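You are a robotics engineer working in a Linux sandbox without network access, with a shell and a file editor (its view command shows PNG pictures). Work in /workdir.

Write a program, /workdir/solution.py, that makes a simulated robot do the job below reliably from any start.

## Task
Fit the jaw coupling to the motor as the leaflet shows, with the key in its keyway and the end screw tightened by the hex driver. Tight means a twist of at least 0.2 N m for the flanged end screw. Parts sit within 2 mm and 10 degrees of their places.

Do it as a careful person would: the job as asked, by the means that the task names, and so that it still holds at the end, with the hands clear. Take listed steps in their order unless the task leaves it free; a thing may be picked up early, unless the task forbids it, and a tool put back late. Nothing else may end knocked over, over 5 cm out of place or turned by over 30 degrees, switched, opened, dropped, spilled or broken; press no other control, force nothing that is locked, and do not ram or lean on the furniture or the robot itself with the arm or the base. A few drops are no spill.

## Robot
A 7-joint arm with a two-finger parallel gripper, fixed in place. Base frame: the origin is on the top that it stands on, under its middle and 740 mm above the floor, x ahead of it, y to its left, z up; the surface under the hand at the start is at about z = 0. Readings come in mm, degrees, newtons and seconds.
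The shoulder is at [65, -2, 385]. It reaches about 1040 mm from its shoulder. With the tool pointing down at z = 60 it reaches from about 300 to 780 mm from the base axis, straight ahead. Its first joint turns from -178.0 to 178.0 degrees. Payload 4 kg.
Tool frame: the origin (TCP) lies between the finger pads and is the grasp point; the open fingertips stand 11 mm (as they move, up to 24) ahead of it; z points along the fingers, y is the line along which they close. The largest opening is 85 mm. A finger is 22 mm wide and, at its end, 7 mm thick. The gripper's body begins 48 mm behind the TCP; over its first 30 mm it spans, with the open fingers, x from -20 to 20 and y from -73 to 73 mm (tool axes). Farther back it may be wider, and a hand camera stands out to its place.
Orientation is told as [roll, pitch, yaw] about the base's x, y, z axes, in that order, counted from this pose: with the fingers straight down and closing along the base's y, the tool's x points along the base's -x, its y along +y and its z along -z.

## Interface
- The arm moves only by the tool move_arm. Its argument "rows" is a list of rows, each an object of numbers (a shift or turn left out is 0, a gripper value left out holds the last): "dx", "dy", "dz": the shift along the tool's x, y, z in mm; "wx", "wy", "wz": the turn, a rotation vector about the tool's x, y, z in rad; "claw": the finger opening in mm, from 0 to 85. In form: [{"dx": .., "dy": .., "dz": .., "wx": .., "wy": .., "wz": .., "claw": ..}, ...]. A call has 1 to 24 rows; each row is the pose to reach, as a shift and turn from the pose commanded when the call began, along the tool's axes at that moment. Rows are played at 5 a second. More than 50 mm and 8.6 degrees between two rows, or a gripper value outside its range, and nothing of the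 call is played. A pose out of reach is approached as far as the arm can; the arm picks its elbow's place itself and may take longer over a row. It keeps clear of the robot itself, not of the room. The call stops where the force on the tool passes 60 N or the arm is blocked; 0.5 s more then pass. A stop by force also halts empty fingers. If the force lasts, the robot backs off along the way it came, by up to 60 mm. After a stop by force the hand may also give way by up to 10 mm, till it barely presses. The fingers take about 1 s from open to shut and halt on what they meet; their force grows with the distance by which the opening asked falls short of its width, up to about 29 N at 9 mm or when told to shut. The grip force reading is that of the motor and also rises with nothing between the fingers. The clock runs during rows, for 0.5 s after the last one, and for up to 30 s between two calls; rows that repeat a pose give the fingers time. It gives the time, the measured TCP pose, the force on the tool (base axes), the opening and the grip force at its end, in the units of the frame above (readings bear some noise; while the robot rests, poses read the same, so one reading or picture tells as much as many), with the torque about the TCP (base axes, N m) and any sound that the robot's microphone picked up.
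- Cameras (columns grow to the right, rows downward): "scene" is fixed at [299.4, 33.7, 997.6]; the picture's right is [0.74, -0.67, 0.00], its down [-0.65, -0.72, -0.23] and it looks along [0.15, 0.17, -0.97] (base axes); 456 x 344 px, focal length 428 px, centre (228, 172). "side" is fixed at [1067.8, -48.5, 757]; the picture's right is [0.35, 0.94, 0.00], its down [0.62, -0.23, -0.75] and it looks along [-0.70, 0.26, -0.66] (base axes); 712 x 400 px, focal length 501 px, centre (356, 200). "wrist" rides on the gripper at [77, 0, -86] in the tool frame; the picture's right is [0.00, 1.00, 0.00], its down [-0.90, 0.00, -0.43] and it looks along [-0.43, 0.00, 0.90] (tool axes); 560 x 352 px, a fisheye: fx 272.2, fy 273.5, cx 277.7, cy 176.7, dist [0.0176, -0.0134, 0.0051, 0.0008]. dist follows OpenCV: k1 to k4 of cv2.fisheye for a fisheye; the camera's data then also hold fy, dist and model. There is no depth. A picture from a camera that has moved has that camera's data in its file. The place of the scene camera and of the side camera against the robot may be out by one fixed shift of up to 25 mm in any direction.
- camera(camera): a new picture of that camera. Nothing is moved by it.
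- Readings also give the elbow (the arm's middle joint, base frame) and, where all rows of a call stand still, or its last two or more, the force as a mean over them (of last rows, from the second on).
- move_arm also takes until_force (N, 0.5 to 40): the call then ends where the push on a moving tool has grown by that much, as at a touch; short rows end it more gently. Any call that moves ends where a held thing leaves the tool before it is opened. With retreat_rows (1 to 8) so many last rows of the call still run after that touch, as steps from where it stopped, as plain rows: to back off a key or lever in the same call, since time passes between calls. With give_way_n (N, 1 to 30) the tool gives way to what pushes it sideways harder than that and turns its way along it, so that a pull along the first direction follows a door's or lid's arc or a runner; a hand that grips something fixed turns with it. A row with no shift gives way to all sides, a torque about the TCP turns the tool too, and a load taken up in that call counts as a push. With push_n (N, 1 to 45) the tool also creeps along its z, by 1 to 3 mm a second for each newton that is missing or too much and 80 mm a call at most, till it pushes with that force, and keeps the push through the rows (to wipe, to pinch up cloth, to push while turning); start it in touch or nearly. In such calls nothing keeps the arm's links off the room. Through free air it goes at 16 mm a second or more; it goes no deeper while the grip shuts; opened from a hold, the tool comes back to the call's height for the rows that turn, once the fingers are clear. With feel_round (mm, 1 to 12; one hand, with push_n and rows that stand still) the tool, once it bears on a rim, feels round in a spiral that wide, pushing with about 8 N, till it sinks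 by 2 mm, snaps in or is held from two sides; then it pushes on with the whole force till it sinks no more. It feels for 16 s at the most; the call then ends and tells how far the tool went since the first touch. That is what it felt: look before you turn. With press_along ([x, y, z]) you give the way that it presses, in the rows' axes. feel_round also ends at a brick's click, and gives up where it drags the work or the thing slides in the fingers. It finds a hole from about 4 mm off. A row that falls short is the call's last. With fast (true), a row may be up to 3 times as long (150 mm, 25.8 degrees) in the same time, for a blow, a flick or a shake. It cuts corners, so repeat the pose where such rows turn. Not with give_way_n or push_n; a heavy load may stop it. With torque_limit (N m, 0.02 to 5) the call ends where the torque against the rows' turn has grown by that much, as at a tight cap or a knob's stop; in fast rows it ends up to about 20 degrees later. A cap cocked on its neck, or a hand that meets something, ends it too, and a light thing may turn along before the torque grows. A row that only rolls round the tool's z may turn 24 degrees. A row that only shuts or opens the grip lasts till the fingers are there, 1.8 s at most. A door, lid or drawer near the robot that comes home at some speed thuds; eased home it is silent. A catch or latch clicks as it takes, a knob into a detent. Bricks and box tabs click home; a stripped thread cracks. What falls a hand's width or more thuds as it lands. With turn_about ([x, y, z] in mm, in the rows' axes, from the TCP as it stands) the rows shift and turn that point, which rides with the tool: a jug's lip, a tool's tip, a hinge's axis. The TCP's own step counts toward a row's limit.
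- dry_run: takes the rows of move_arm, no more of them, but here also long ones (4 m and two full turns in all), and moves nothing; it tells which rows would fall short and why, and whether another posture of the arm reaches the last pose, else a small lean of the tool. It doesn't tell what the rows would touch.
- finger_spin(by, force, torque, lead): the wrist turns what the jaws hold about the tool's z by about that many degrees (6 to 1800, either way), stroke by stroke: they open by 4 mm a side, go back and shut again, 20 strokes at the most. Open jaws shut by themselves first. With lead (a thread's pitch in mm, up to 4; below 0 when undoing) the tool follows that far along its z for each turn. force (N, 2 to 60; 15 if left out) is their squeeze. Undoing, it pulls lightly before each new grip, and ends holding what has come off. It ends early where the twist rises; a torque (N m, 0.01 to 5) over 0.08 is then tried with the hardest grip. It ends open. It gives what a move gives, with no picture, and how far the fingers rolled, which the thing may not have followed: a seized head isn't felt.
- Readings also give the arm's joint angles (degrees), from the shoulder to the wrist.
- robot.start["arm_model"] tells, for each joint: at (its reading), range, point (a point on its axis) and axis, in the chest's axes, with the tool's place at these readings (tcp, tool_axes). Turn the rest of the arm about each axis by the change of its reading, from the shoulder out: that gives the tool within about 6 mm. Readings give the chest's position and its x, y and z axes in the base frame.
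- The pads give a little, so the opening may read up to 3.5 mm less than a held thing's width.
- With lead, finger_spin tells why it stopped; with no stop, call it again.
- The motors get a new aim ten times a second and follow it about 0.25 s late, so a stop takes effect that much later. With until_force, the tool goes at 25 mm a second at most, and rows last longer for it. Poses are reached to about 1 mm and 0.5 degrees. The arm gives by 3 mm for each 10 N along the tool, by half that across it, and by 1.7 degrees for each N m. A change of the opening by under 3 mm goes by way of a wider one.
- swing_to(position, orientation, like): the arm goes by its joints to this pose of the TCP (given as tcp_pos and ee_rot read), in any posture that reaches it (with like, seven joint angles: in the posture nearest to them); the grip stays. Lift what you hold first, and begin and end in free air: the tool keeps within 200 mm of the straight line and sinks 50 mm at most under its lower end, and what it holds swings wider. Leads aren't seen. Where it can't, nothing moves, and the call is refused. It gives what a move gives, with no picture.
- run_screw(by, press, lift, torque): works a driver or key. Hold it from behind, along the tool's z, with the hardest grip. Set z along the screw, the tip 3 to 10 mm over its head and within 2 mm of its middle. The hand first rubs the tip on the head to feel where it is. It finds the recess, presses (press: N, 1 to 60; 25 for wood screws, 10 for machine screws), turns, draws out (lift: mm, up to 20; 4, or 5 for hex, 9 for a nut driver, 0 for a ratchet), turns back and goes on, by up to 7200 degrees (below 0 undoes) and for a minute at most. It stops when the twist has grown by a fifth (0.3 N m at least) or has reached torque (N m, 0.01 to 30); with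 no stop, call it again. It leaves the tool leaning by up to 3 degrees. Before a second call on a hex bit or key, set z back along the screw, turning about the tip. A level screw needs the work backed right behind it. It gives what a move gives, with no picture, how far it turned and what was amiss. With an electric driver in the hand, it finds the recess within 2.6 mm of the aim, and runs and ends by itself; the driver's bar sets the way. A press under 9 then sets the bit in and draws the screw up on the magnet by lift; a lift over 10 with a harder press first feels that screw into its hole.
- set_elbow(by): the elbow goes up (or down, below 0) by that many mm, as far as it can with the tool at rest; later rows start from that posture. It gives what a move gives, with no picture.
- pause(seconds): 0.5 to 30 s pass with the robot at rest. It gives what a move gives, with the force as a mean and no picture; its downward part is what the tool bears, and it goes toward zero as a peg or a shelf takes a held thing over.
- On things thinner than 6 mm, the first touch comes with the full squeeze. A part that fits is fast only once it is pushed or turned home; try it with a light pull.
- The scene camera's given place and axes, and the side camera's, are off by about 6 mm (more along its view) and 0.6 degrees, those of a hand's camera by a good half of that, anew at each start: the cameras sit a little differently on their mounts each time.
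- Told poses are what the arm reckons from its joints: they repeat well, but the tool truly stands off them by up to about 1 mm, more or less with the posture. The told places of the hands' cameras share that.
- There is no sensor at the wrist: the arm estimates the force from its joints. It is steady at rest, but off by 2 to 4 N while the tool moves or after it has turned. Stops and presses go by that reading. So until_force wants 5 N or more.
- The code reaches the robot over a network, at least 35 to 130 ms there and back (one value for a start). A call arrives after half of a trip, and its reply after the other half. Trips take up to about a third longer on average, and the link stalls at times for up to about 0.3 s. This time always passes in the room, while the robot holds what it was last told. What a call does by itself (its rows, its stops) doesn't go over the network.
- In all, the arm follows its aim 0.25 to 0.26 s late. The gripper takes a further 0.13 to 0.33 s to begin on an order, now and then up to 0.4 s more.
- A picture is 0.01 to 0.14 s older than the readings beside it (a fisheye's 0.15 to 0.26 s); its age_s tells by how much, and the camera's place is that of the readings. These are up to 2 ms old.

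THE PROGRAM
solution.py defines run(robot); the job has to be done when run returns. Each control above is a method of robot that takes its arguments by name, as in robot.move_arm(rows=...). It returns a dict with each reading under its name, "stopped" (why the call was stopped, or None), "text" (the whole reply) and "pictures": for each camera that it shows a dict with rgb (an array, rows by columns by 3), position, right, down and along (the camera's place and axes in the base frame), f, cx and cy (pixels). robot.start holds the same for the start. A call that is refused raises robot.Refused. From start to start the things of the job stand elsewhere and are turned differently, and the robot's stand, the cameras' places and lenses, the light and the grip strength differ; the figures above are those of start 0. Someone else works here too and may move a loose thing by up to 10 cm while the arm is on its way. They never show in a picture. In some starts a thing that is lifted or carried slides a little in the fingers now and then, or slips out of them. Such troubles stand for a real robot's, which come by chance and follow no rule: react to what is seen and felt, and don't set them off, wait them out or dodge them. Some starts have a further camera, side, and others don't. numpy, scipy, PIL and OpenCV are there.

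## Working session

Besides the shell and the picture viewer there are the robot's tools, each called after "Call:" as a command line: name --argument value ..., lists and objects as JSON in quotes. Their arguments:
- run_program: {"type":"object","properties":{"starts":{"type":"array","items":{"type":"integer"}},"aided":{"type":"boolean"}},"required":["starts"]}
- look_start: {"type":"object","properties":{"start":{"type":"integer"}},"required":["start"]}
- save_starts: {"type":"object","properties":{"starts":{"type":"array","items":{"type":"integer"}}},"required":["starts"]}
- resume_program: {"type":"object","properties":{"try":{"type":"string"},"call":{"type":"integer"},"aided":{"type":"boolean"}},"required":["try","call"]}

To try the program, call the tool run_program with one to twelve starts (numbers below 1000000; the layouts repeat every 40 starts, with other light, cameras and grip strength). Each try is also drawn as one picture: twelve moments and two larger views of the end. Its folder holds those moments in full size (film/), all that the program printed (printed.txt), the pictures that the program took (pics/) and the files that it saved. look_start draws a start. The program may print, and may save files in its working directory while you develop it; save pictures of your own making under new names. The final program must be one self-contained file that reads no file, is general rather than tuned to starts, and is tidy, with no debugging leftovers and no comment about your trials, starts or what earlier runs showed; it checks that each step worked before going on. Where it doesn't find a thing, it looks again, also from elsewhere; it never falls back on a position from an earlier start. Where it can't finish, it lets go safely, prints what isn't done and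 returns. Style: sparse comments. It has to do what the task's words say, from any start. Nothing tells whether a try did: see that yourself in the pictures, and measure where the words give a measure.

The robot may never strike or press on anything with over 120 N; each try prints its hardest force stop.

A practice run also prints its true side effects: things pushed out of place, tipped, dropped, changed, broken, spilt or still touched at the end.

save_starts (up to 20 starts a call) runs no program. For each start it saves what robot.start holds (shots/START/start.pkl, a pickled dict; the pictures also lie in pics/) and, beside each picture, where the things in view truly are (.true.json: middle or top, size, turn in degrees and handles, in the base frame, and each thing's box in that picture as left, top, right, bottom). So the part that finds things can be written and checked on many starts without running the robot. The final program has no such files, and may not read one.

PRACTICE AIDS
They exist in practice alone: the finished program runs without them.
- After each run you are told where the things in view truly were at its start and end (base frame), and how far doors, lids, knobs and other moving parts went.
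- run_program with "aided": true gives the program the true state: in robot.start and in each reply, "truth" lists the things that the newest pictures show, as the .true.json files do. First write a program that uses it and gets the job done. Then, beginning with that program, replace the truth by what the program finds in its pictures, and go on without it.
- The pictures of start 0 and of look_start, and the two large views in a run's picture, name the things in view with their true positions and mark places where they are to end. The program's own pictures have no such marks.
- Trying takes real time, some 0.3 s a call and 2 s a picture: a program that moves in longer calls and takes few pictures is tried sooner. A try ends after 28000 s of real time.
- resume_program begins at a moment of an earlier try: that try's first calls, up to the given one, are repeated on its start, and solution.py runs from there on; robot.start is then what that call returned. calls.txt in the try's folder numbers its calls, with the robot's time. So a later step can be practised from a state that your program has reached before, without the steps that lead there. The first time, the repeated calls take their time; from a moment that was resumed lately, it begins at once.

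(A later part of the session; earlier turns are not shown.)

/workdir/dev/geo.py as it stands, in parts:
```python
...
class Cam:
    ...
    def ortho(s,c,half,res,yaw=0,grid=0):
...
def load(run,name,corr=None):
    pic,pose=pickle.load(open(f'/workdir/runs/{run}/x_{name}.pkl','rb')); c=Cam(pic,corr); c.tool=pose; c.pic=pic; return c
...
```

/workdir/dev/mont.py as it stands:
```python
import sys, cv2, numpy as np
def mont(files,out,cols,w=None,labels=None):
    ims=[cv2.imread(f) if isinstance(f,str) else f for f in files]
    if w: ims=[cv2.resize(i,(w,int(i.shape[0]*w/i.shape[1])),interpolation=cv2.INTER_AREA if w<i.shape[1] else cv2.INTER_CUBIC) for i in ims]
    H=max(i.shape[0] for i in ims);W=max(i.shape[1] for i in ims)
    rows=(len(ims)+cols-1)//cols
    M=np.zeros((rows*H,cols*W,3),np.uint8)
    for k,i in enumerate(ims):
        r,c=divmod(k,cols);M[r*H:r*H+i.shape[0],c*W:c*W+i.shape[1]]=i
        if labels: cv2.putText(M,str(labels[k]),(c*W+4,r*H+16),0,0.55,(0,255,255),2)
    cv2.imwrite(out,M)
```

View /tmp/m1.png

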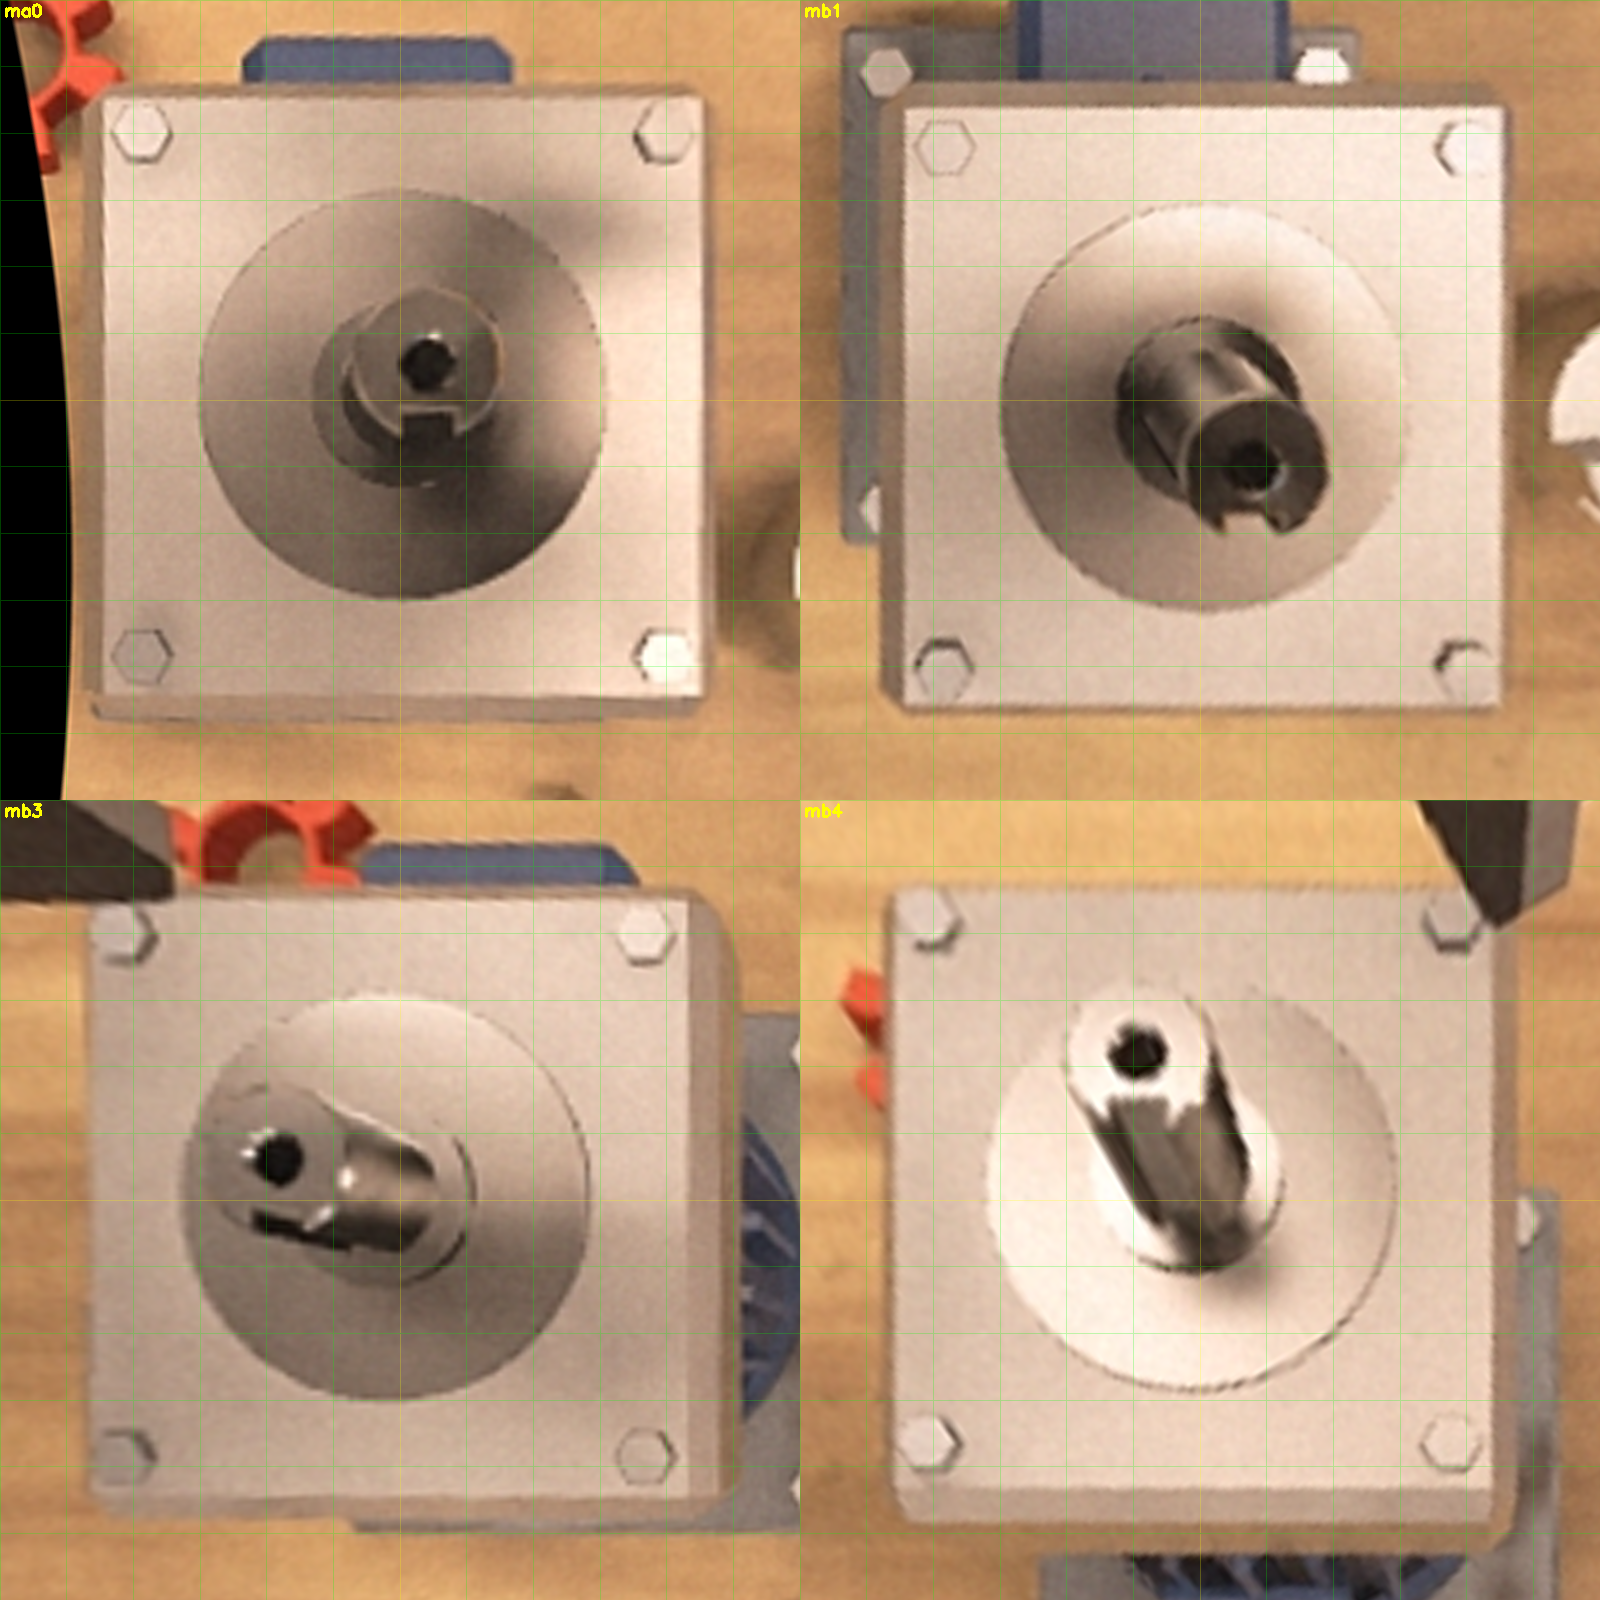

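View /tmp/m2.png

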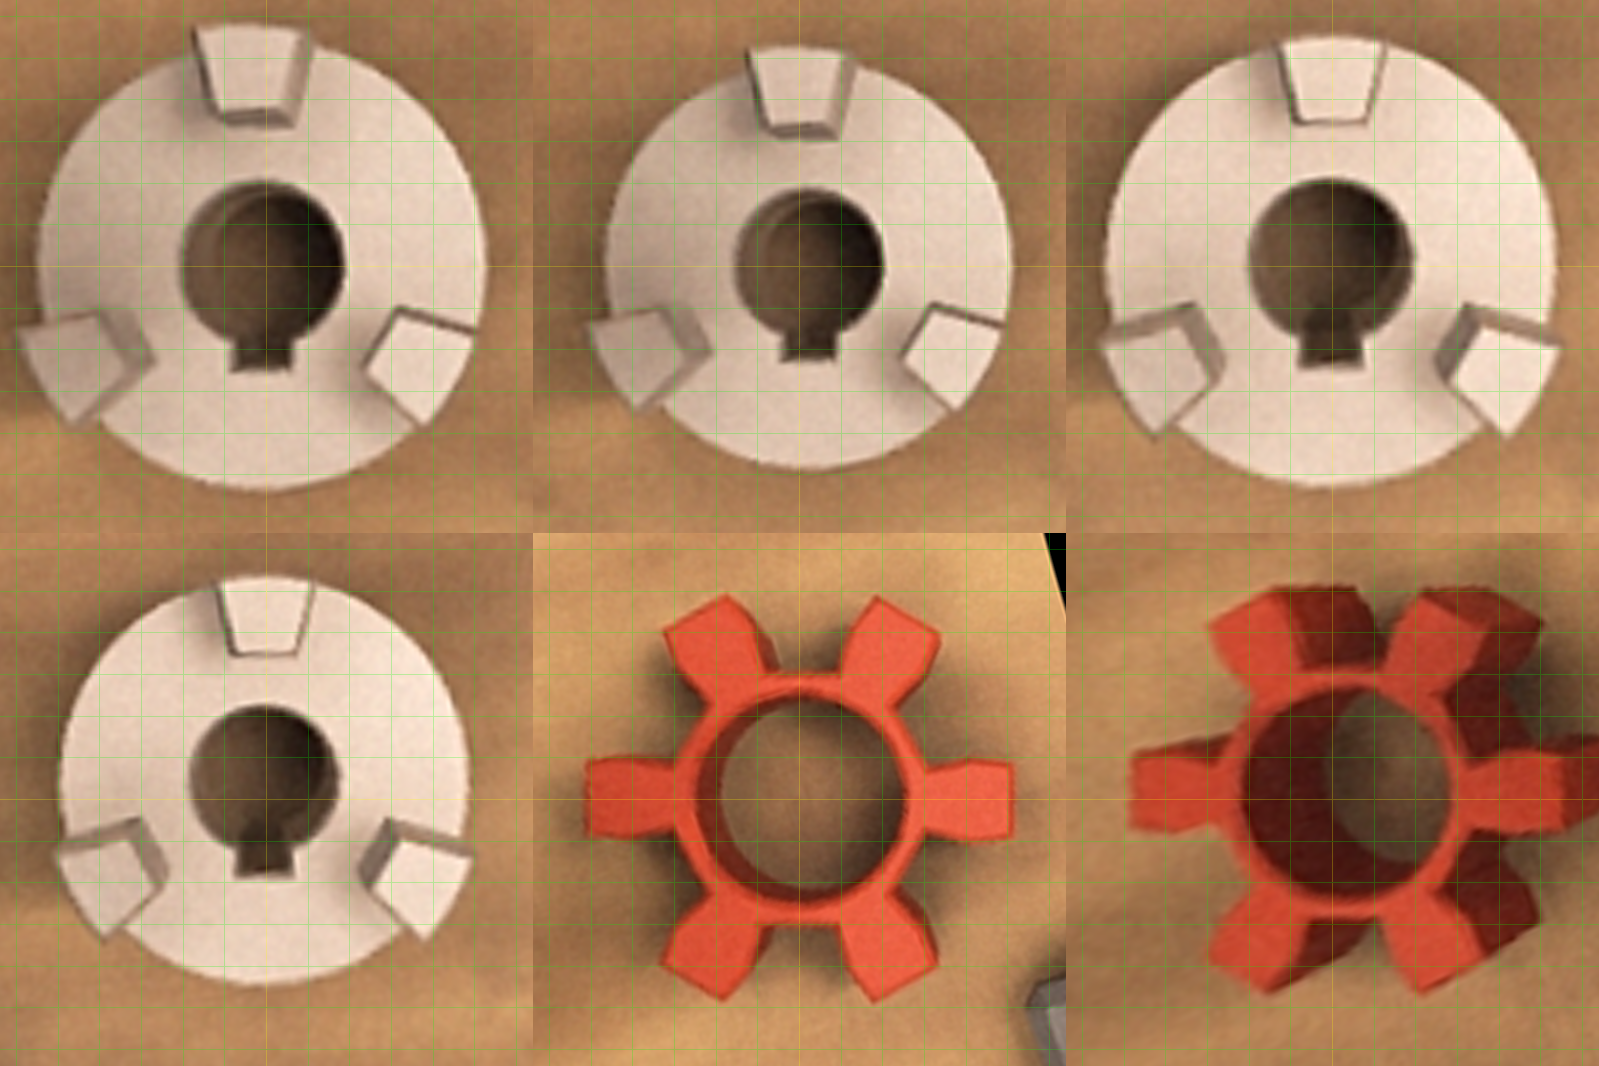

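```bash
cd /workdir/dev; cat > lay.py <<'E'
from geo import *
import glob
from mont import mont
def truth(s):
    T={}
    for f in glob.glob(f'/workdir/shots/{s}/pics/*.true.json'):
        for t in json.load(open(f))['things']: T[t['name']]=t
    return T
def start(s): return pickle.load(open(f'/workdir/shots/{s}/start.pkl','rb'))
if __name__=='__main__':
  L=[]
  for s in range(40):
    d=start(s);T=truth(s)
    cams={k:Cam(p) for k,p in d['pictures'].items()}
    c=cams['scene']
    im=c.ortho([480,130,0],600,2.5,grid=100)
    def px(p): return (int((p[0]-480)/2.5+240),int(-(p[1]-130)/2.5+240))
    cv2.circle(im,px([60,0]),int(720/2.5),(255,0,255),1);cv2.circle(im,px([60,0]),int(240/2.5),(255,0,255),1)
    L.append(im)
  mont(L[:20],'/tmp/m1.png',5,w=390,labels=range(20));mont(L[20:],'/tmp/m2.png',5,w=390,labels=range(20,40))
E
python3 lay.py
```

```text
(no output)
```

View /tmp/m1.png

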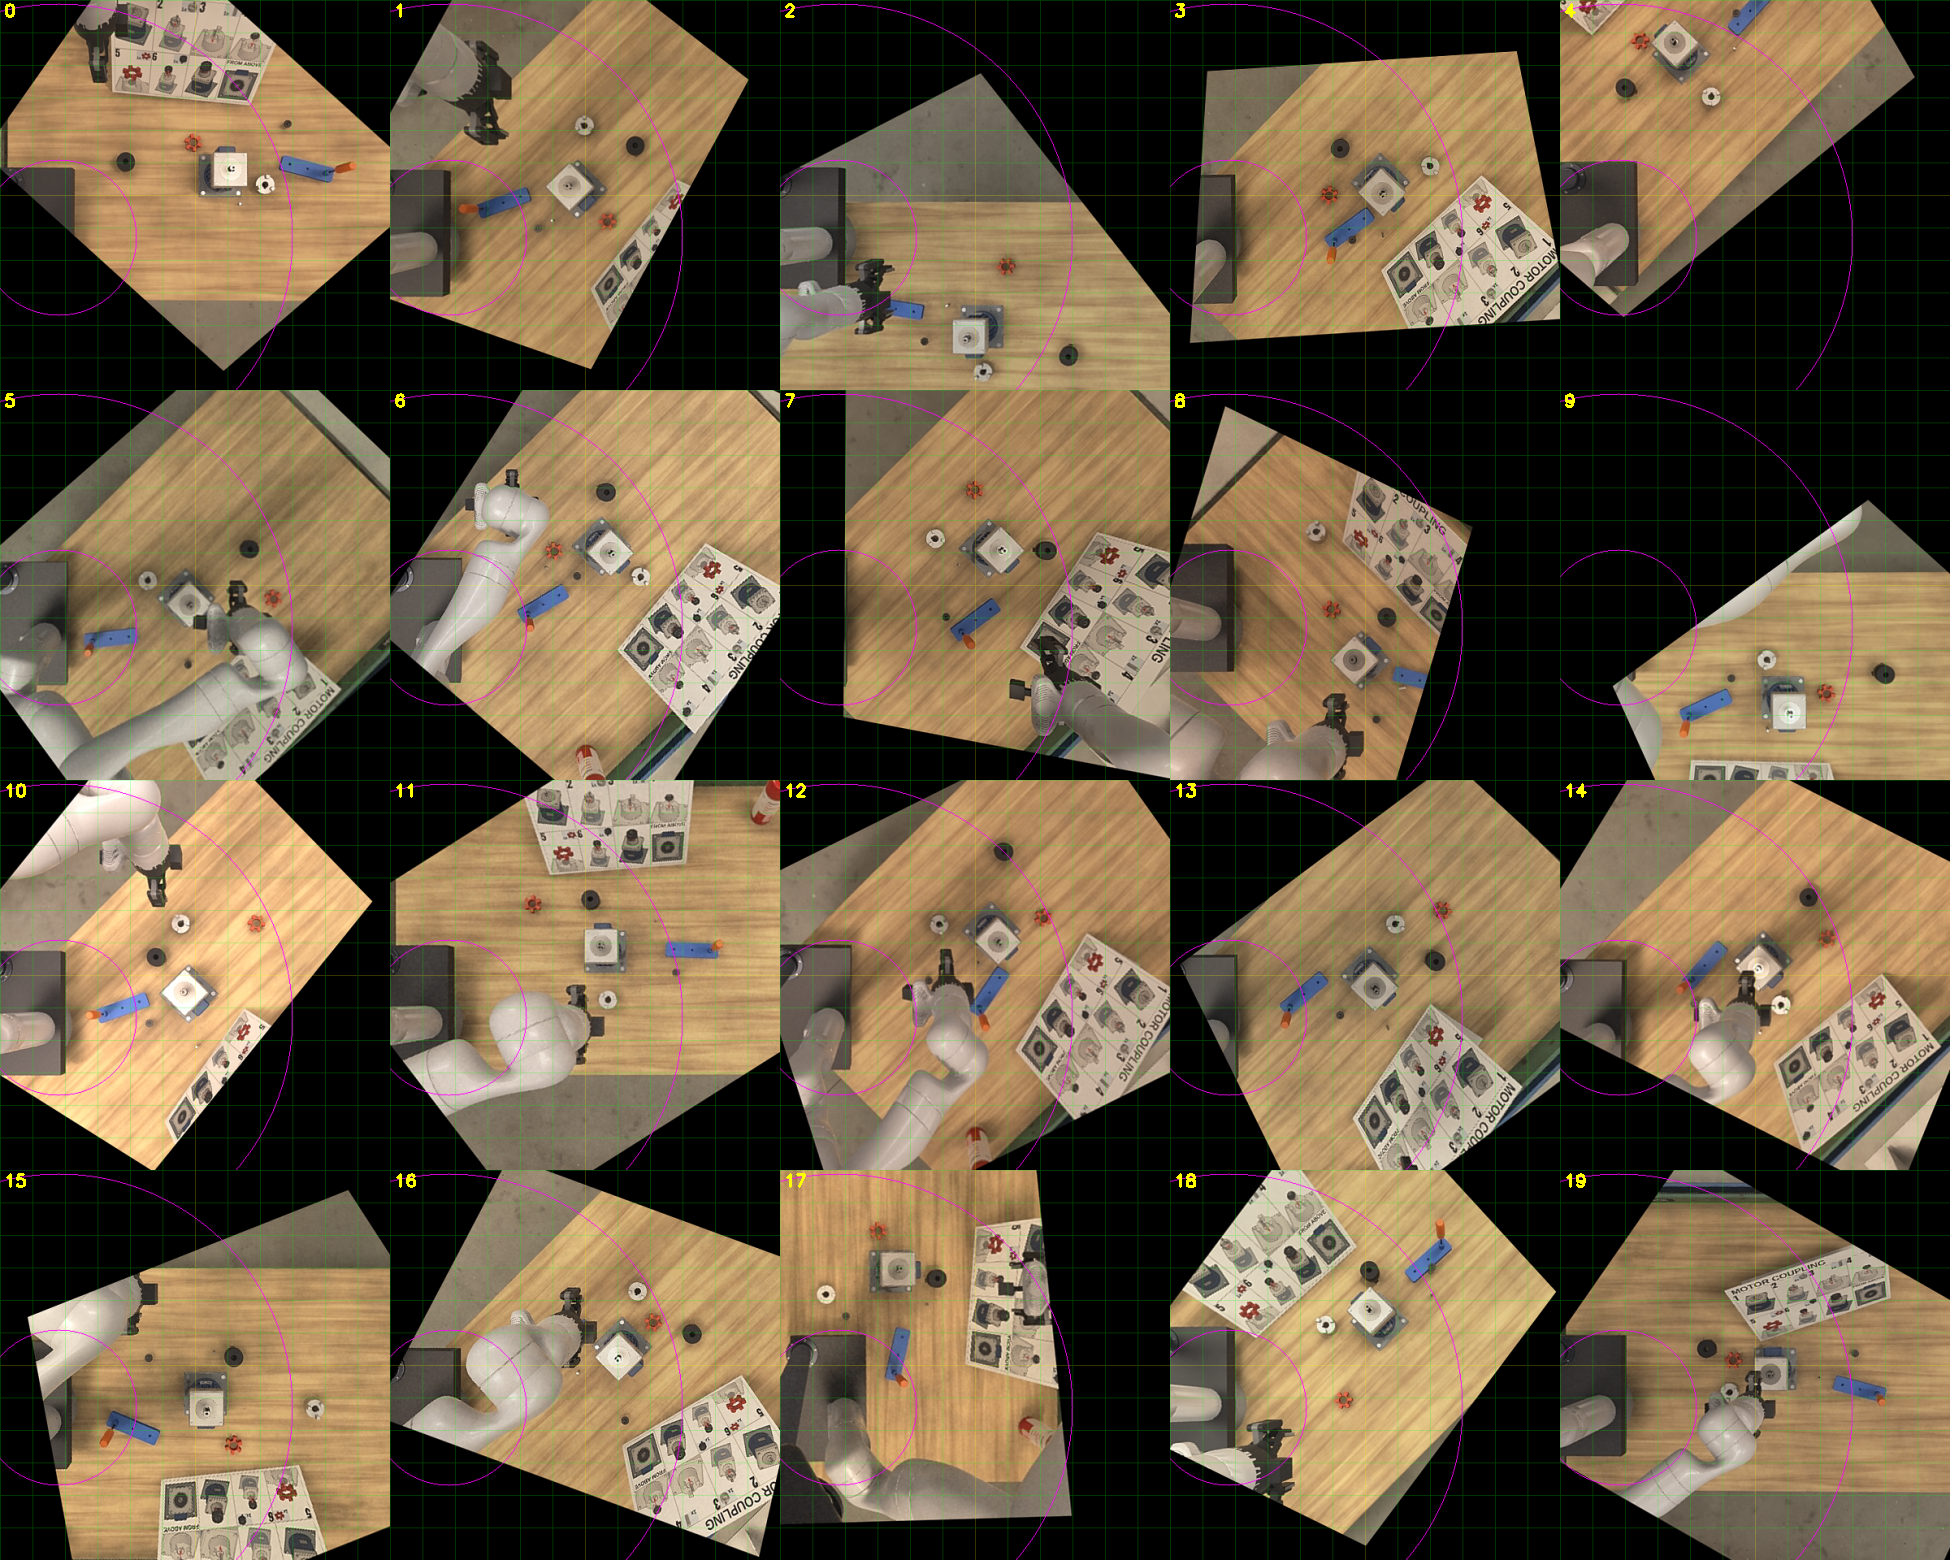

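View /tmp/m2.png

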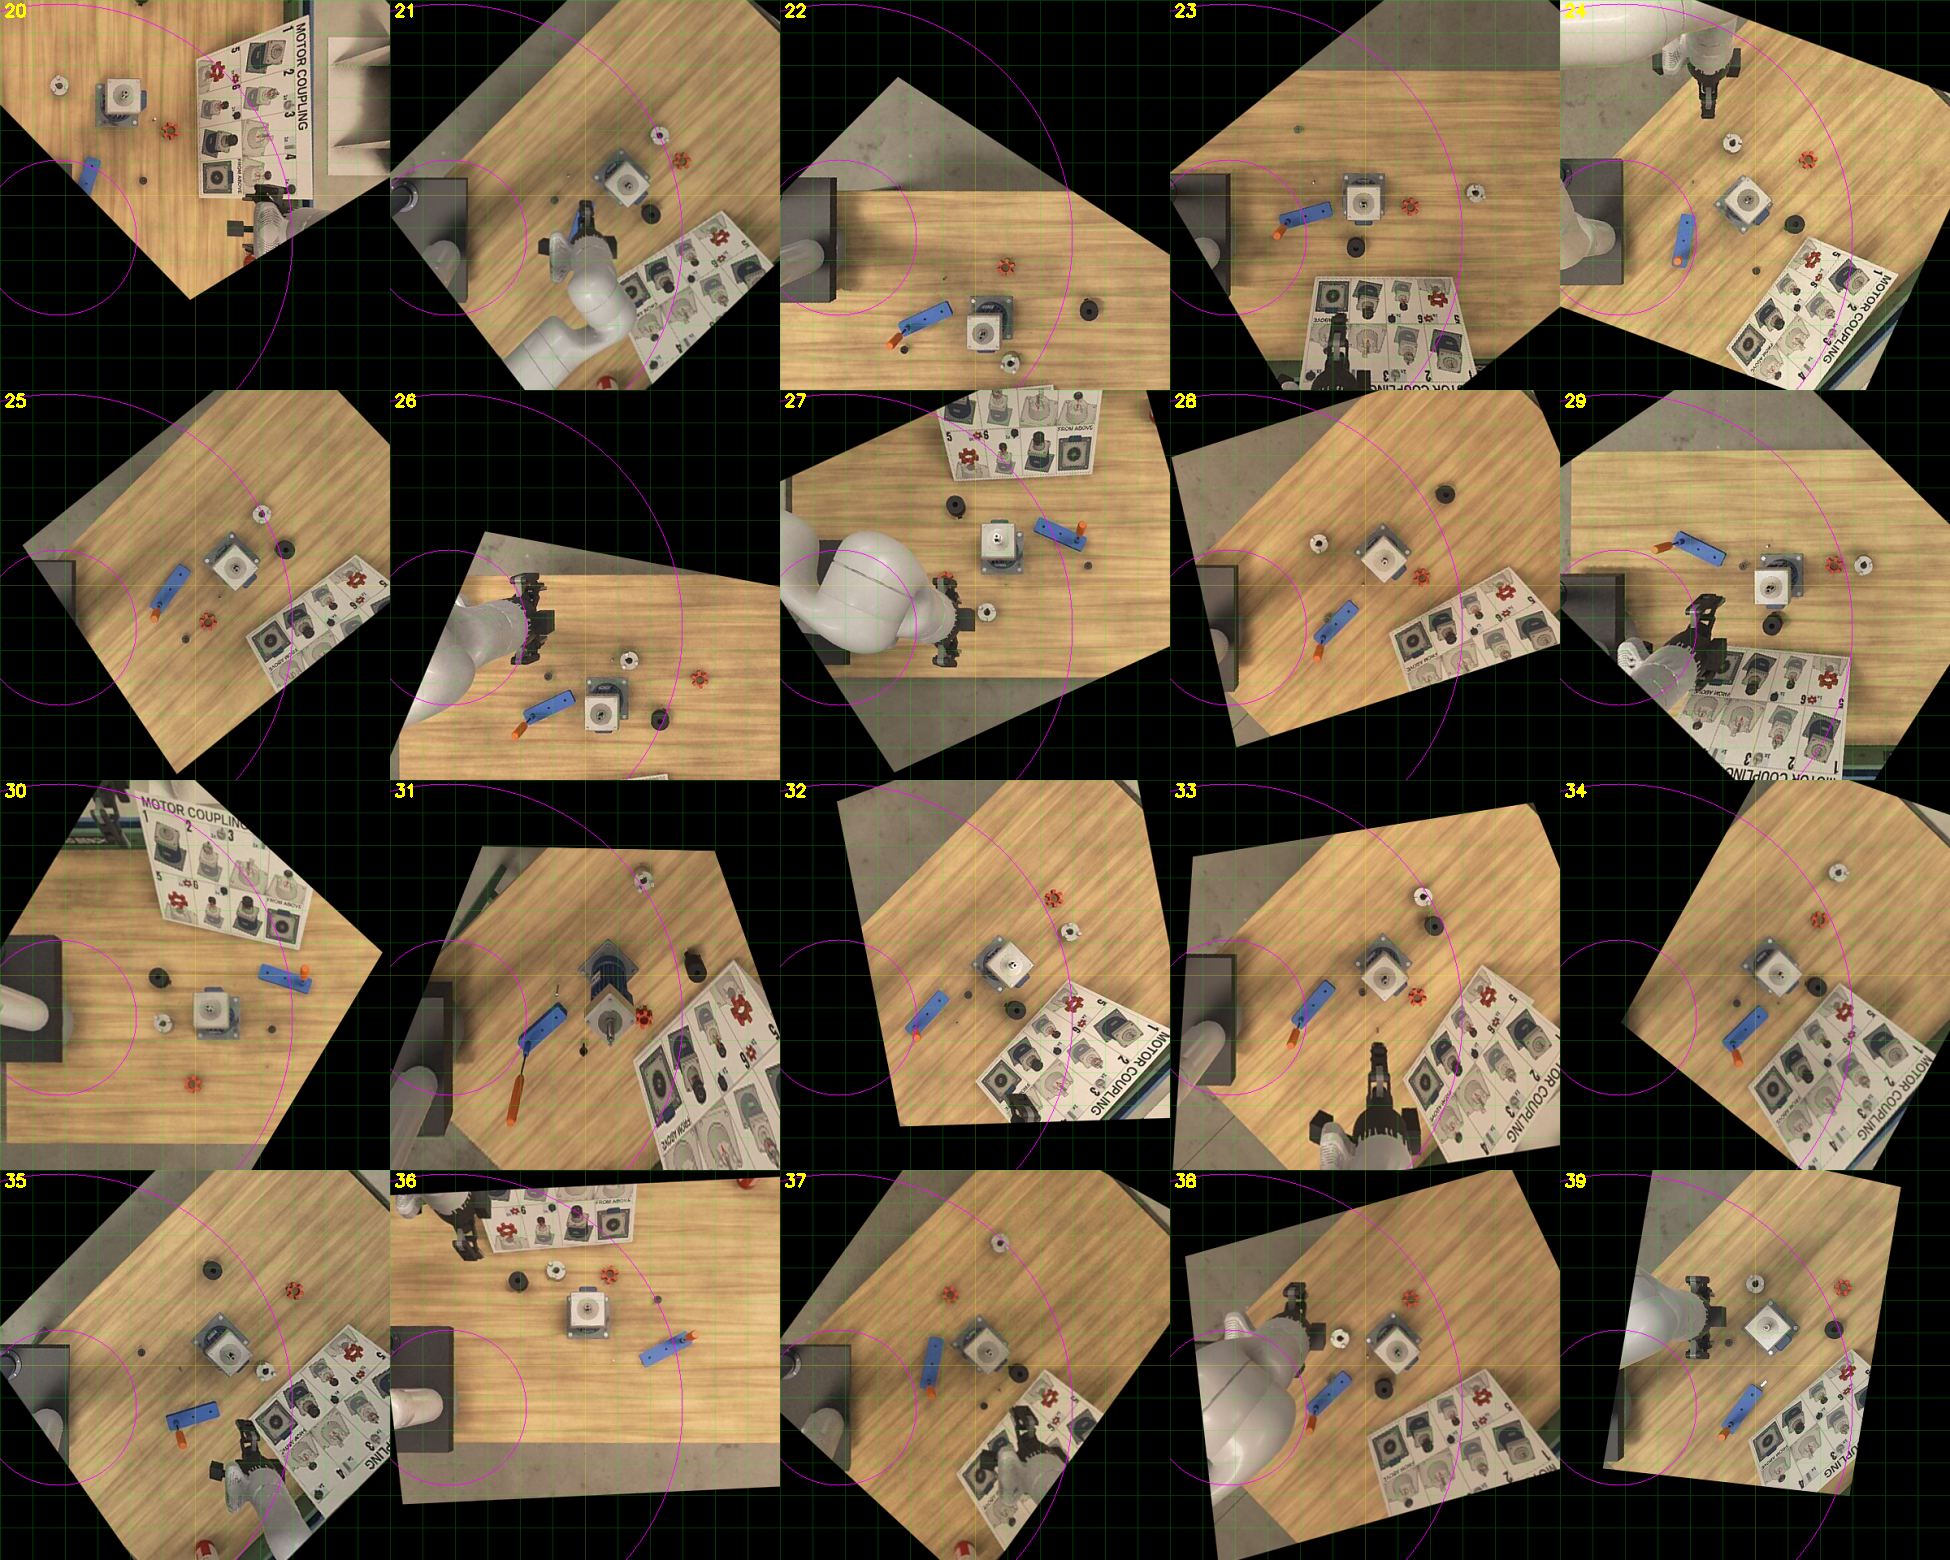

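```bash
cd /workdir; cat > dev/explib.py <<'E'
import numpy as np, cv2, pickle
from scipy.spatial.transform import Rotation as Rot
np.set_printoptions(precision=2,suppress=True,linewidth=160)
R0=np.diag([-1.,1,-1])
def pose(r): return np.array(r['tcp_pos'],float), Rot.from_euler('xyz',r['ee_rot'],degrees=True).as_matrix()@R0
def Rz(a): return Rot.from_euler('z',a,degrees=True).as_matrix()
def ori(yaw,tilt=0): return Rz(yaw)@Rot.from_euler('y',-tilt,degrees=True).as_matrix()@R0
def tip(w): return 11+np.sqrt(57.15**2-(w/2-5)**2)-43.1
KEYS=('dx','dy','dz','wx','wy','wz')
class Arm:
    def __init__(s,robot):
        s.r=robot; s.last=robot.start
        if 'tcp_pos' not in s.last: s.last=robot.pause(seconds=0.5)
    def log(s,tag,full=False):
        L=s.last
        print(tag,'t',L['t'],L['tcp_pos'],L['ee_rot'],'F',L['ft_force'],'T',L['ft_torque'],'w',L['width'],L['grip_force'],L['stopped'] or '')
        ex=[l for l in L['text'].split('\n') if not l.startswith(('t:','tcp_pos','ee_rot','ft_','width','grip_force','joint','elbow','chest','stops so','stopped'))]
        if ex: print('    ',ex)
    def rows(s,rows,tag='rows',**kw):
        s.last=s.r.move_arm(rows=rows,**kw); s.log(tag); return s.last
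    def go(s,p,R=None,claw=None,step=45,fine=0,tag='go',**kw):
        p=np.array(p,float); q,Q=pose(s.last)
        if R is None: R=Q
        d=Q.T@(p-q); w=Rot.from_matrix(Q.T@R).as_rotvec()
        n=int(max(1,np.ceil(np.linalg.norm(d)/step),np.ceil(np.degrees(np.linalg.norm(w))/8)))
        if n>24:
            s.go((p+q)/2,Q@Rot.from_rotvec(w/2).as_matrix(),claw,step,**kw); return s.go(p,R,claw,step,fine,tag,**kw)
        rows=[]
        for i in range(1,n+1):
            t=i/n; row=dict(zip(KEYS,map(float,np.r_[d*t,w*t])))
            if claw is not None: row['claw']=claw
            rows.append(row)
        s.last=s.r.move_arm(rows=rows,**kw)
        if fine: return s.go(p,R,fine=fine-1,tag=tag)
        s.log(f'{tag} {p}')
        return s.last
    def by(s,d,**kw):
        q,Q=pose(s.last); return s.go(q+d,Q,**kw)
    def swing(s,p,R,like=None):
        e=Rot.from_matrix(R@R0.T).as_euler('xyz',degrees=True)
        kw={} if like is None else {'like':list(like)}
        s.last=s.r.swing_to(position=[float(v) for v in p],orientation=[float(v) for v in e],**kw); s.log('swing'); print(s.last['joint angles'])
    def claw(s,w): return s.rows([{'claw':w}],f'claw {w}')
    def wait(s,t=0.5): s.last=s.r.pause(seconds=t); s.log('pause')
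    def shot(s,name):
        s.last=s.r.pause(seconds=0.5)
        r=s.r.camera(camera='wrist'); pic=r['pictures']['wrist']
        cv2.imwrite(f'x_{name}.png',pic['rgb'][...,::-1]); pickle.dump((pic,pose(s.last)),open(f'x_{name}.pkl','wb'))
        print('shot',name,s.last['tcp_pos'],s.last['ee_rot'],[(t['name'],t['centre'],t['yaw'],t['tilt']) for t in r.get('truth',[]) if t['name'] in WATCH])
        return r
WATCH=[]
E
cat > dev/e1.py <<'E'
WATCH=['motor hub','shaft key']
def run(robot):
    a=Arm(robot)
    M=np.array([550,210.4,0])
    a.swing([600,200,300],ori(180),[15,45,0,70,0,65,-20])
    a.go([679,181,90],ori(180),claw=75,fine=1); a.shot('h0')
    a.go([679,181,29],ori(180),fine=2); a.shot('h1')
    a.claw(0); a.shot('h2')
    a.by([0,0,190]); a.shot('h3')
    a.go(M+[-40,0,190],ori(187),fine=2); a.shot('h4')
    a.go(M+[0,0,175],ori(187),fine=0);a.wait(); a.go(M+[0,0,175],ori(187));a.wait(); a.go(M+[0,0,175],ori(187));a.wait(); a.shot('h5')
    a.go(M+[0,0,135],step=3,until_force=8); a.wait(); a.shot('h6')
    a.by([0,0,-3],step=1); a.wait()
    a.claw(70); a.shot('h7')
    a.by([0,0,45]); a.shot('h8')
    a.by([-65,0,-5]); a.shot('h9')
    a.go([560,140,260],ori(180+53-90))
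    a.go([606,124,110],ori(180+53-90),claw=20,fine=1); a.shot('k0')
E
cat dev/explib.py dev/e1.py > solution.py
```

```text
(no output)
```

Call:
run_program --starts '[0]' --aided true

```text
start 0: the program ran to its end; ended at 57 s after 49 calls; force stops 0; side effects: none; picture: runs/006_start0/film.png
truly, at the start (base frame, mm): motor hub middle [679.0, 181.0, 20.0], turned -7.0 degrees; shaft key middle [606.0, 124.0, 12.0], turned -127.0 degrees; coupling spider middle [467.0, 309.0, 8.0], turned -19.0 degrees; pump hub middle [265.0, 246.0, 20.0], turned -143.0 degrees; flanged end screw middle [749.0, 365.0, 11.0], turned -80.0 degrees; leaflet middle [440.0, 540.0, 133.0], turned -5.0 degrees
truly, at the end (base frame, mm): motor hub middle [550.0, 210.0, 139.0], turned 0.0 degrees; shaft key middle [606.0, 124.0, 12.0], turned -127.0 degrees; coupling spider middle [467.0, 309.0, 8.0], turned -19.0 degrees; pump hub middle [265.0, 246.0, 20.0], turned -143.0 degrees; flanged end screw middle [749.0, 365.0, 11.0], turned -80.0 degrees; parts block middle [811.0, 231.0, 17.0], turned -15.0 degrees; hex driver middle [864.0, 217.0, 71.0], turned -15.0 degrees; leaflet middle [440.0, 540.0, 133.0], turned -5.0 degrees
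e: [-3.15, 3.24, -1.44]']
go [550.  210.4 175. ] t 33.2 [550.3, 210.1, 175.1] [0.2, 0.3, -173.0] F [-5.0, 3.3, -1.1] T [-0.7, -0.87, 0.05] w 54.3 28.5 
pause t 34.4 [550.2, 210.2, 174.9] [0.2, 0.3, -173.0] F [-4.9, 3.6, -0.4] T [-0.74, -0.89, 0.04] w 54.3 28.0 
     ['mean force: [-4.94, 3.55, -0.52]']
shot h5 [550.2, 210.2, 174.9] [0.2, 0.3, -173.0] [('motor hub', [550.0, 210.0, 165.0], 0.0, 1), ('shaft key', [606.0, 124.0, 12.0], -127.0, 0)]
go [550.  210.4 135. ] t 38.9 [549.9, 210.0, 148.5] [0.2, 0.3, -173.0] F [0.7, 0.8, 0.1] T [-0.1, -0.05, 0.02] w 54.3 28.6 stopped in row 13: the force on the tool changed by as much as was asked; the commanded pose now lies on the row's line, as far along as the tool got
pause t 40.1 [550.0, 210.0, 148.5] [0.1, 0.3, -173.0] F [1.1, 0.7, 0.0] T [-0.07, 0.0, 0.04] w 54.3 28.5 
     ['mean force: [1.07, 0.87, 0.2]']
shot h6 [550.0, 210.0, 148.5] [0.1, 0.3, -173.0] [('motor hub', [550.0, 210.0, 139.0], 0.0, 0), ('shaft key', [606.0, 124.0, 12.0], -127.0, 0)]
go [550.  210.  145.5] t 42.8 [550.1, 210.0, 148.5] [0.1, 0.3, -173.0] F [0.1, -0.1, 3.2] T [-0.01, 0.0, 0.06] w 54.3 28.5 
pause t 43.9 [550.1, 210.1, 148.5] [0.1, 0.3, -173.0] F [0.1, -0.1, 3.1] T [0.0, 0.0, 0.02] w 54.3 28.7 
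     ['mean force: [0.13, -0.03, 3.22]']
claw 70 t 45.6 [550.0, 210.0, 148.4] [0.1, 0.3, -173.0] F [1.2, 0.7, -0.5] T [-0.04, -0.06, -0.01] w 69.9 0.1 
     ['mean force: [1.3, 0.87, -0.32]']
shot h7 [550.0, 210.0, 148.5] [0.1, 0.3, -173.0] [('motor hub', [550.0, 210.0, 139.0], 0.0, 0), ('shaft key', [606.0, 124.0, 12.0], -127.0, 0)]
go [550.  210.  193.5] t 47.7 [549.9, 210.8, 190.4] [0.2, 0.2, -173.0] F [2.0, 0.5, -1.4] T [0.06, -0.15, -0.18] w 69.9 0.1 
shot h8 [550.0, 210.8, 190.3] [0.2, 0.1, -173.0] [('motor hub', [550.0, 210.0, 139.0], 0.0, 0), ('shaft key', [606.0, 124.0, 12.0], -127.0, 0)]
go [485.  210.8 185.3] t 50.0 [484.2, 210.3, 185.4] [0.2, 0.2, -173.0] F [1.9, 0.6, -0.9] T [0.12, -0.02, -0.04] w 69.9 0.1 
shot h9 [484.7, 210.4, 185.1] [0.2, 0.1, -173.0] [('motor hub', [550.0, 210.0, 139.0], 0.0, 0), ('shaft key', [606.0, 124.0, 12.0], -127.0, 0)]
go [560. 140. 260.] t 53.1 [559.8, 140.8, 260.3] [0.3, 0.2, 142.6] F [-0.3, -0.4, -2.3] T [0.1, -0.14, -0.27] w 69.9 0.0 
go [606. 124. 110.] t 55.6 [605.8, 123.7, 110.1] [0.0, -0.1, 143.1] F [2.3, 0.2, -1.5] T [0.01, 0.18, -0.14] w 20.4 0.0 
shot k0 [606.0, 123.9, 110.2] [0.0, -0.1, 143.1] [('motor hub', [550.0, 210.0, 139.0], 0.0, 0), ('shaft key', [606.0, 124.0, 12.0], -127.0, 0)]
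```

```bash
cd /workdir; cat $(ls -d runs/* | tail -1)/printed.txt | cut -c1-260
```

```text
swing t 7.4 [600.1, 199.3, 299.8] [-0.1, -0.2, 179.9] F [-3.1, 3.7, -0.2] T [-0.63, -0.8, -0.09] w 85.2 0.1 
[20.4, 41.0, 0.7, 66.3, -0.6, 72.9, -19.8]
go [679. 181.  90.] t 10.0 [679.2, 180.9, 90.1] [0.0, 0.2, 179.9] F [-2.8, 3.4, -0.4] T [-0.67, -0.78, 0.04] w 75.1 0.0 
shot h0 [679.2, 181.0, 90.1] [0.0, 0.2, 179.9] [('motor hub', [679.0, 181.0, 20.0], -7.0, 0), ('shaft key', [606.0, 124.0, 12.0], -127.0, 0)]
go [679. 181.  29.] t 14.2 [678.5, 181.3, 29.6] [-0.4, 0.0, 179.9] F [-3.6, 4.4, 0.0] T [-0.75, -1.15, -0.06] w 75.1 0.0 
shot h1 [678.2, 181.1, 29.2] [-0.3, 0.0, 179.9] [('motor hub', [679.0, 181.0, 20.0], -7.0, 0), ('shaft key', [606.0, 124.0, 12.0], -127.0, 0)]
claw 0 t 17.9 [678.9, 181.3, 29.6] [-0.4, 0.0, 179.9] F [-3.1, 4.6, -0.1] T [-0.74, -1.04, -0.01] w 54.3 28.5 
     ['mean force: [-3.13, 3.39, 0.24]']
shot h2 [678.9, 181.3, 29.6] [-0.4, 0.0, 179.9] [('motor hub', [679.0, 181.0, 20.0], -7.0, 0), ('shaft key', [606.0, 124.0, 12.0], -127.0, 0)]
go [678.9 181.3 219.6] t 20.9 [678.2, 181.3, 219.0] [-0.4, 0.0, 179.9] F [-3.6, 4.9, -1.5] T [-0.79, -0.83, -0.14] w 54.3 28.6 
shot h3 [678.2, 181.3, 218.6] [-0.4, 0.0, 179.9] [('motor hub', [678.0, 181.0, 209.0], -7.0, 0), ('shaft key', [606.0, 124.0, 12.0], -127.0, 0)]
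go [510.  210.4 190. ] t 27.1 [508.9, 210.3, 190.2] [-0.2, -0.2, -172.6] F [-2.7, 4.5, 0.4] T [-0.89, -0.61, -0.09] w 54.3 28.2 
shot h4 [509.0, 210.3, 190.2] [-0.2, -0.2, -172.6] [('motor hub', [509.0, 210.0, 180.0], 0.0, 0), ('shaft key', [606.0, 124.0, 12.0], -127.0, 0)]
go [550.  210.4 175. ] t 29.2 [550.2, 211.2, 174.7] [-0.3, -0.1, -173.0] F [-4.1, 3.9, -0.8] T [-0.67, -0.92, 0.05] w 54.3 28.8 
pause t 30.4 [550.1, 210.5, 175.0] [-0.2, 0.0, -173.0] F [-3.5, 3.1, -1.1] T [-0.63, -0.77, 0.05] w 54.3 28.5 
     ['mean force: [-3.61, 3.17, -1.13]']
go [550.  210.4 175. ] t 31.2 [550.1, 210.5, 174.9] [-0.2, 0.0, -173.0] F [-3.2, 3.2, -1.2] T [-0.68, -0.72, 0.04] w 54.3 28.8 
pause t 32.4 [550.1, 210.5, 174.9] [-0.2, 0.0, -173.0] F [-3.4, 3.6, -1.5] T [-0.74, -0.76, 0.05] w 54.3 29.1 
     ['mean force: [-3.15, 3.24, -1.44]']
go [550.  210.4 175. ] t 33.2 [550.3, 210.1, 175.1] [0.2, 0.3, -173.0] F [-5.0, 3.3, -1.1] T [-0.7, -0.87, 0.05] w 54.3 28.5 
pause t 34.4 [550.2, 210.2, 174.9] [0.2, 0.3, -173.0] F [-4.9, 3.6, -0.4] T [-0.74, -0.89, 0.04] w 54.3 28.0 
     ['mean force: [-4.94, 3.55, -0.52]']
shot h5 [550.2, 210.2, 174.9] [0.2, 0.3, -173.0] [('motor hub', [550.0, 210.0, 165.0], 0.0, 1), ('shaft key', [606.0, 124.0, 12.0], -127.0, 0)]
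go [550.  210.4 135. ] t 38.9 [549.9, 210.0, 148.5] [0.2, 0.3, -173.0] F [0.7, 0.8, 0.1] T [-0.1, -0.05, 0.02] w 54.3 28.6 stopped in row 13: the force on the tool changed by as much as was asked; the commanded pose now lies on the row's line, as far along as 
pause t 40.1 [550.0, 210.0, 148.5] [0.1, 0.3, -173.0] F [1.1, 0.7, 0.0] T [-0.07, 0.0, 0.04] w 54.3 28.5 
     ['mean force: [1.07, 0.87, 0.2]']
shot h6 [550.0, 210.0, 148.5] [0.1, 0.3, -173.0] [('motor hub', [550.0, 210.0, 139.0], 0.0, 0), ('shaft key', [606.0, 124.0, 12.0], -127.0, 0)]
go [550.  210.  145.5] t 42.8 [550.1, 210.0, 148.5] [0.1, 0.3, -173.0] F [0.1, -0.1, 3.2] T [-0.01, 0.0, 0.06] w 54.3 28.5 
pause t 43.9 [550.1, 210.1, 148.5] [0.1, 0.3, -173.0] F [0.1, -0.1, 3.1] T [0.0, 0.0, 0.02] w 54.3 28.7 
     ['mean force: [0.13, -0.03, 3.22]']
claw 70 t 45.6 [550.0, 210.0, 148.4] [0.1, 0.3, -173.0] F [1.2, 0.7, -0.5] T [-0.04, -0.06, -0.01] w 69.9 0.1 
     ['mean force: [1.3, 0.87, -0.32]']
shot h7 [550.0, 210.0, 148.5] [0.1, 0.3, -173.0] [('motor hub', [550.0, 210.0, 139.0], 0.0, 0), ('shaft key', [606.0, 124.0, 12.0], -127.0, 0)]
go [550.  210.  193.5] t 47.7 [549.9, 210.8, 190.4] [0.2, 0.2, -173.0] F [2.0, 0.5, -1.4] T [0.06, -0.15, -0.18] w 69.9 0.1 
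shot h8 [550.0, 210.8, 190.3] [0.2, 0.1, -173.0] [('motor hub', [550.0, 210.0, 139.0], 0.0, 0), ('shaft key', [606.0, 124.0, 12.0], -127.0, 0)]
go [485.  210.8 185.3] t 50.0 [484.2, 210.3, 185.4] [0.2, 0.2, -173.0] F [1.9, 0.6, -0.9] T [0.12, -0.02, -0.04] w 69.9 0.1 
shot h9 [484.7, 210.4, 185.1] [0.2, 0.1, -173.0] [('motor hub', [550.0, 210.0, 139.0], 0.0, 0), ('shaft key', [606.0, 124.0, 12.0], -127.0, 0)]
go [560. 140. 260.] t 53.1 [559.8, 140.8, 260.3] [0.3, 0.2, 142.6] F [-0.3, -0.4, -2.3] T [0.1, -0.14, -0.27] w 69.9 0.0 
go [606. 124. 110.] t 55.6 [605.8, 123.7, 110.1] [0.0, -0.1, 143.1] F [2.3, 0.2, -1.5] T [0.01, 0.18, -0.14] w 20.4 0.0 
shot k0 [606.0, 123.9, 110.2] [0.0, -0.1, 143.1] [('motor hub', [550.0, 210.0, 139.0], 0.0, 0), ('shaft key', [606.0, 124.0, 12.0], -127.0, 0)]
```

```bash
cd /workdir/dev; python3 -c "
from mont import *
D='../runs/006_start0/'
n=['h0','h4','h5','h8','h9','k0']
mont([f'{D}x_{s}.png' for s in n],'/tmp/m1.png',2,w=840,labels=n)
"
```

```text
(no output)
```

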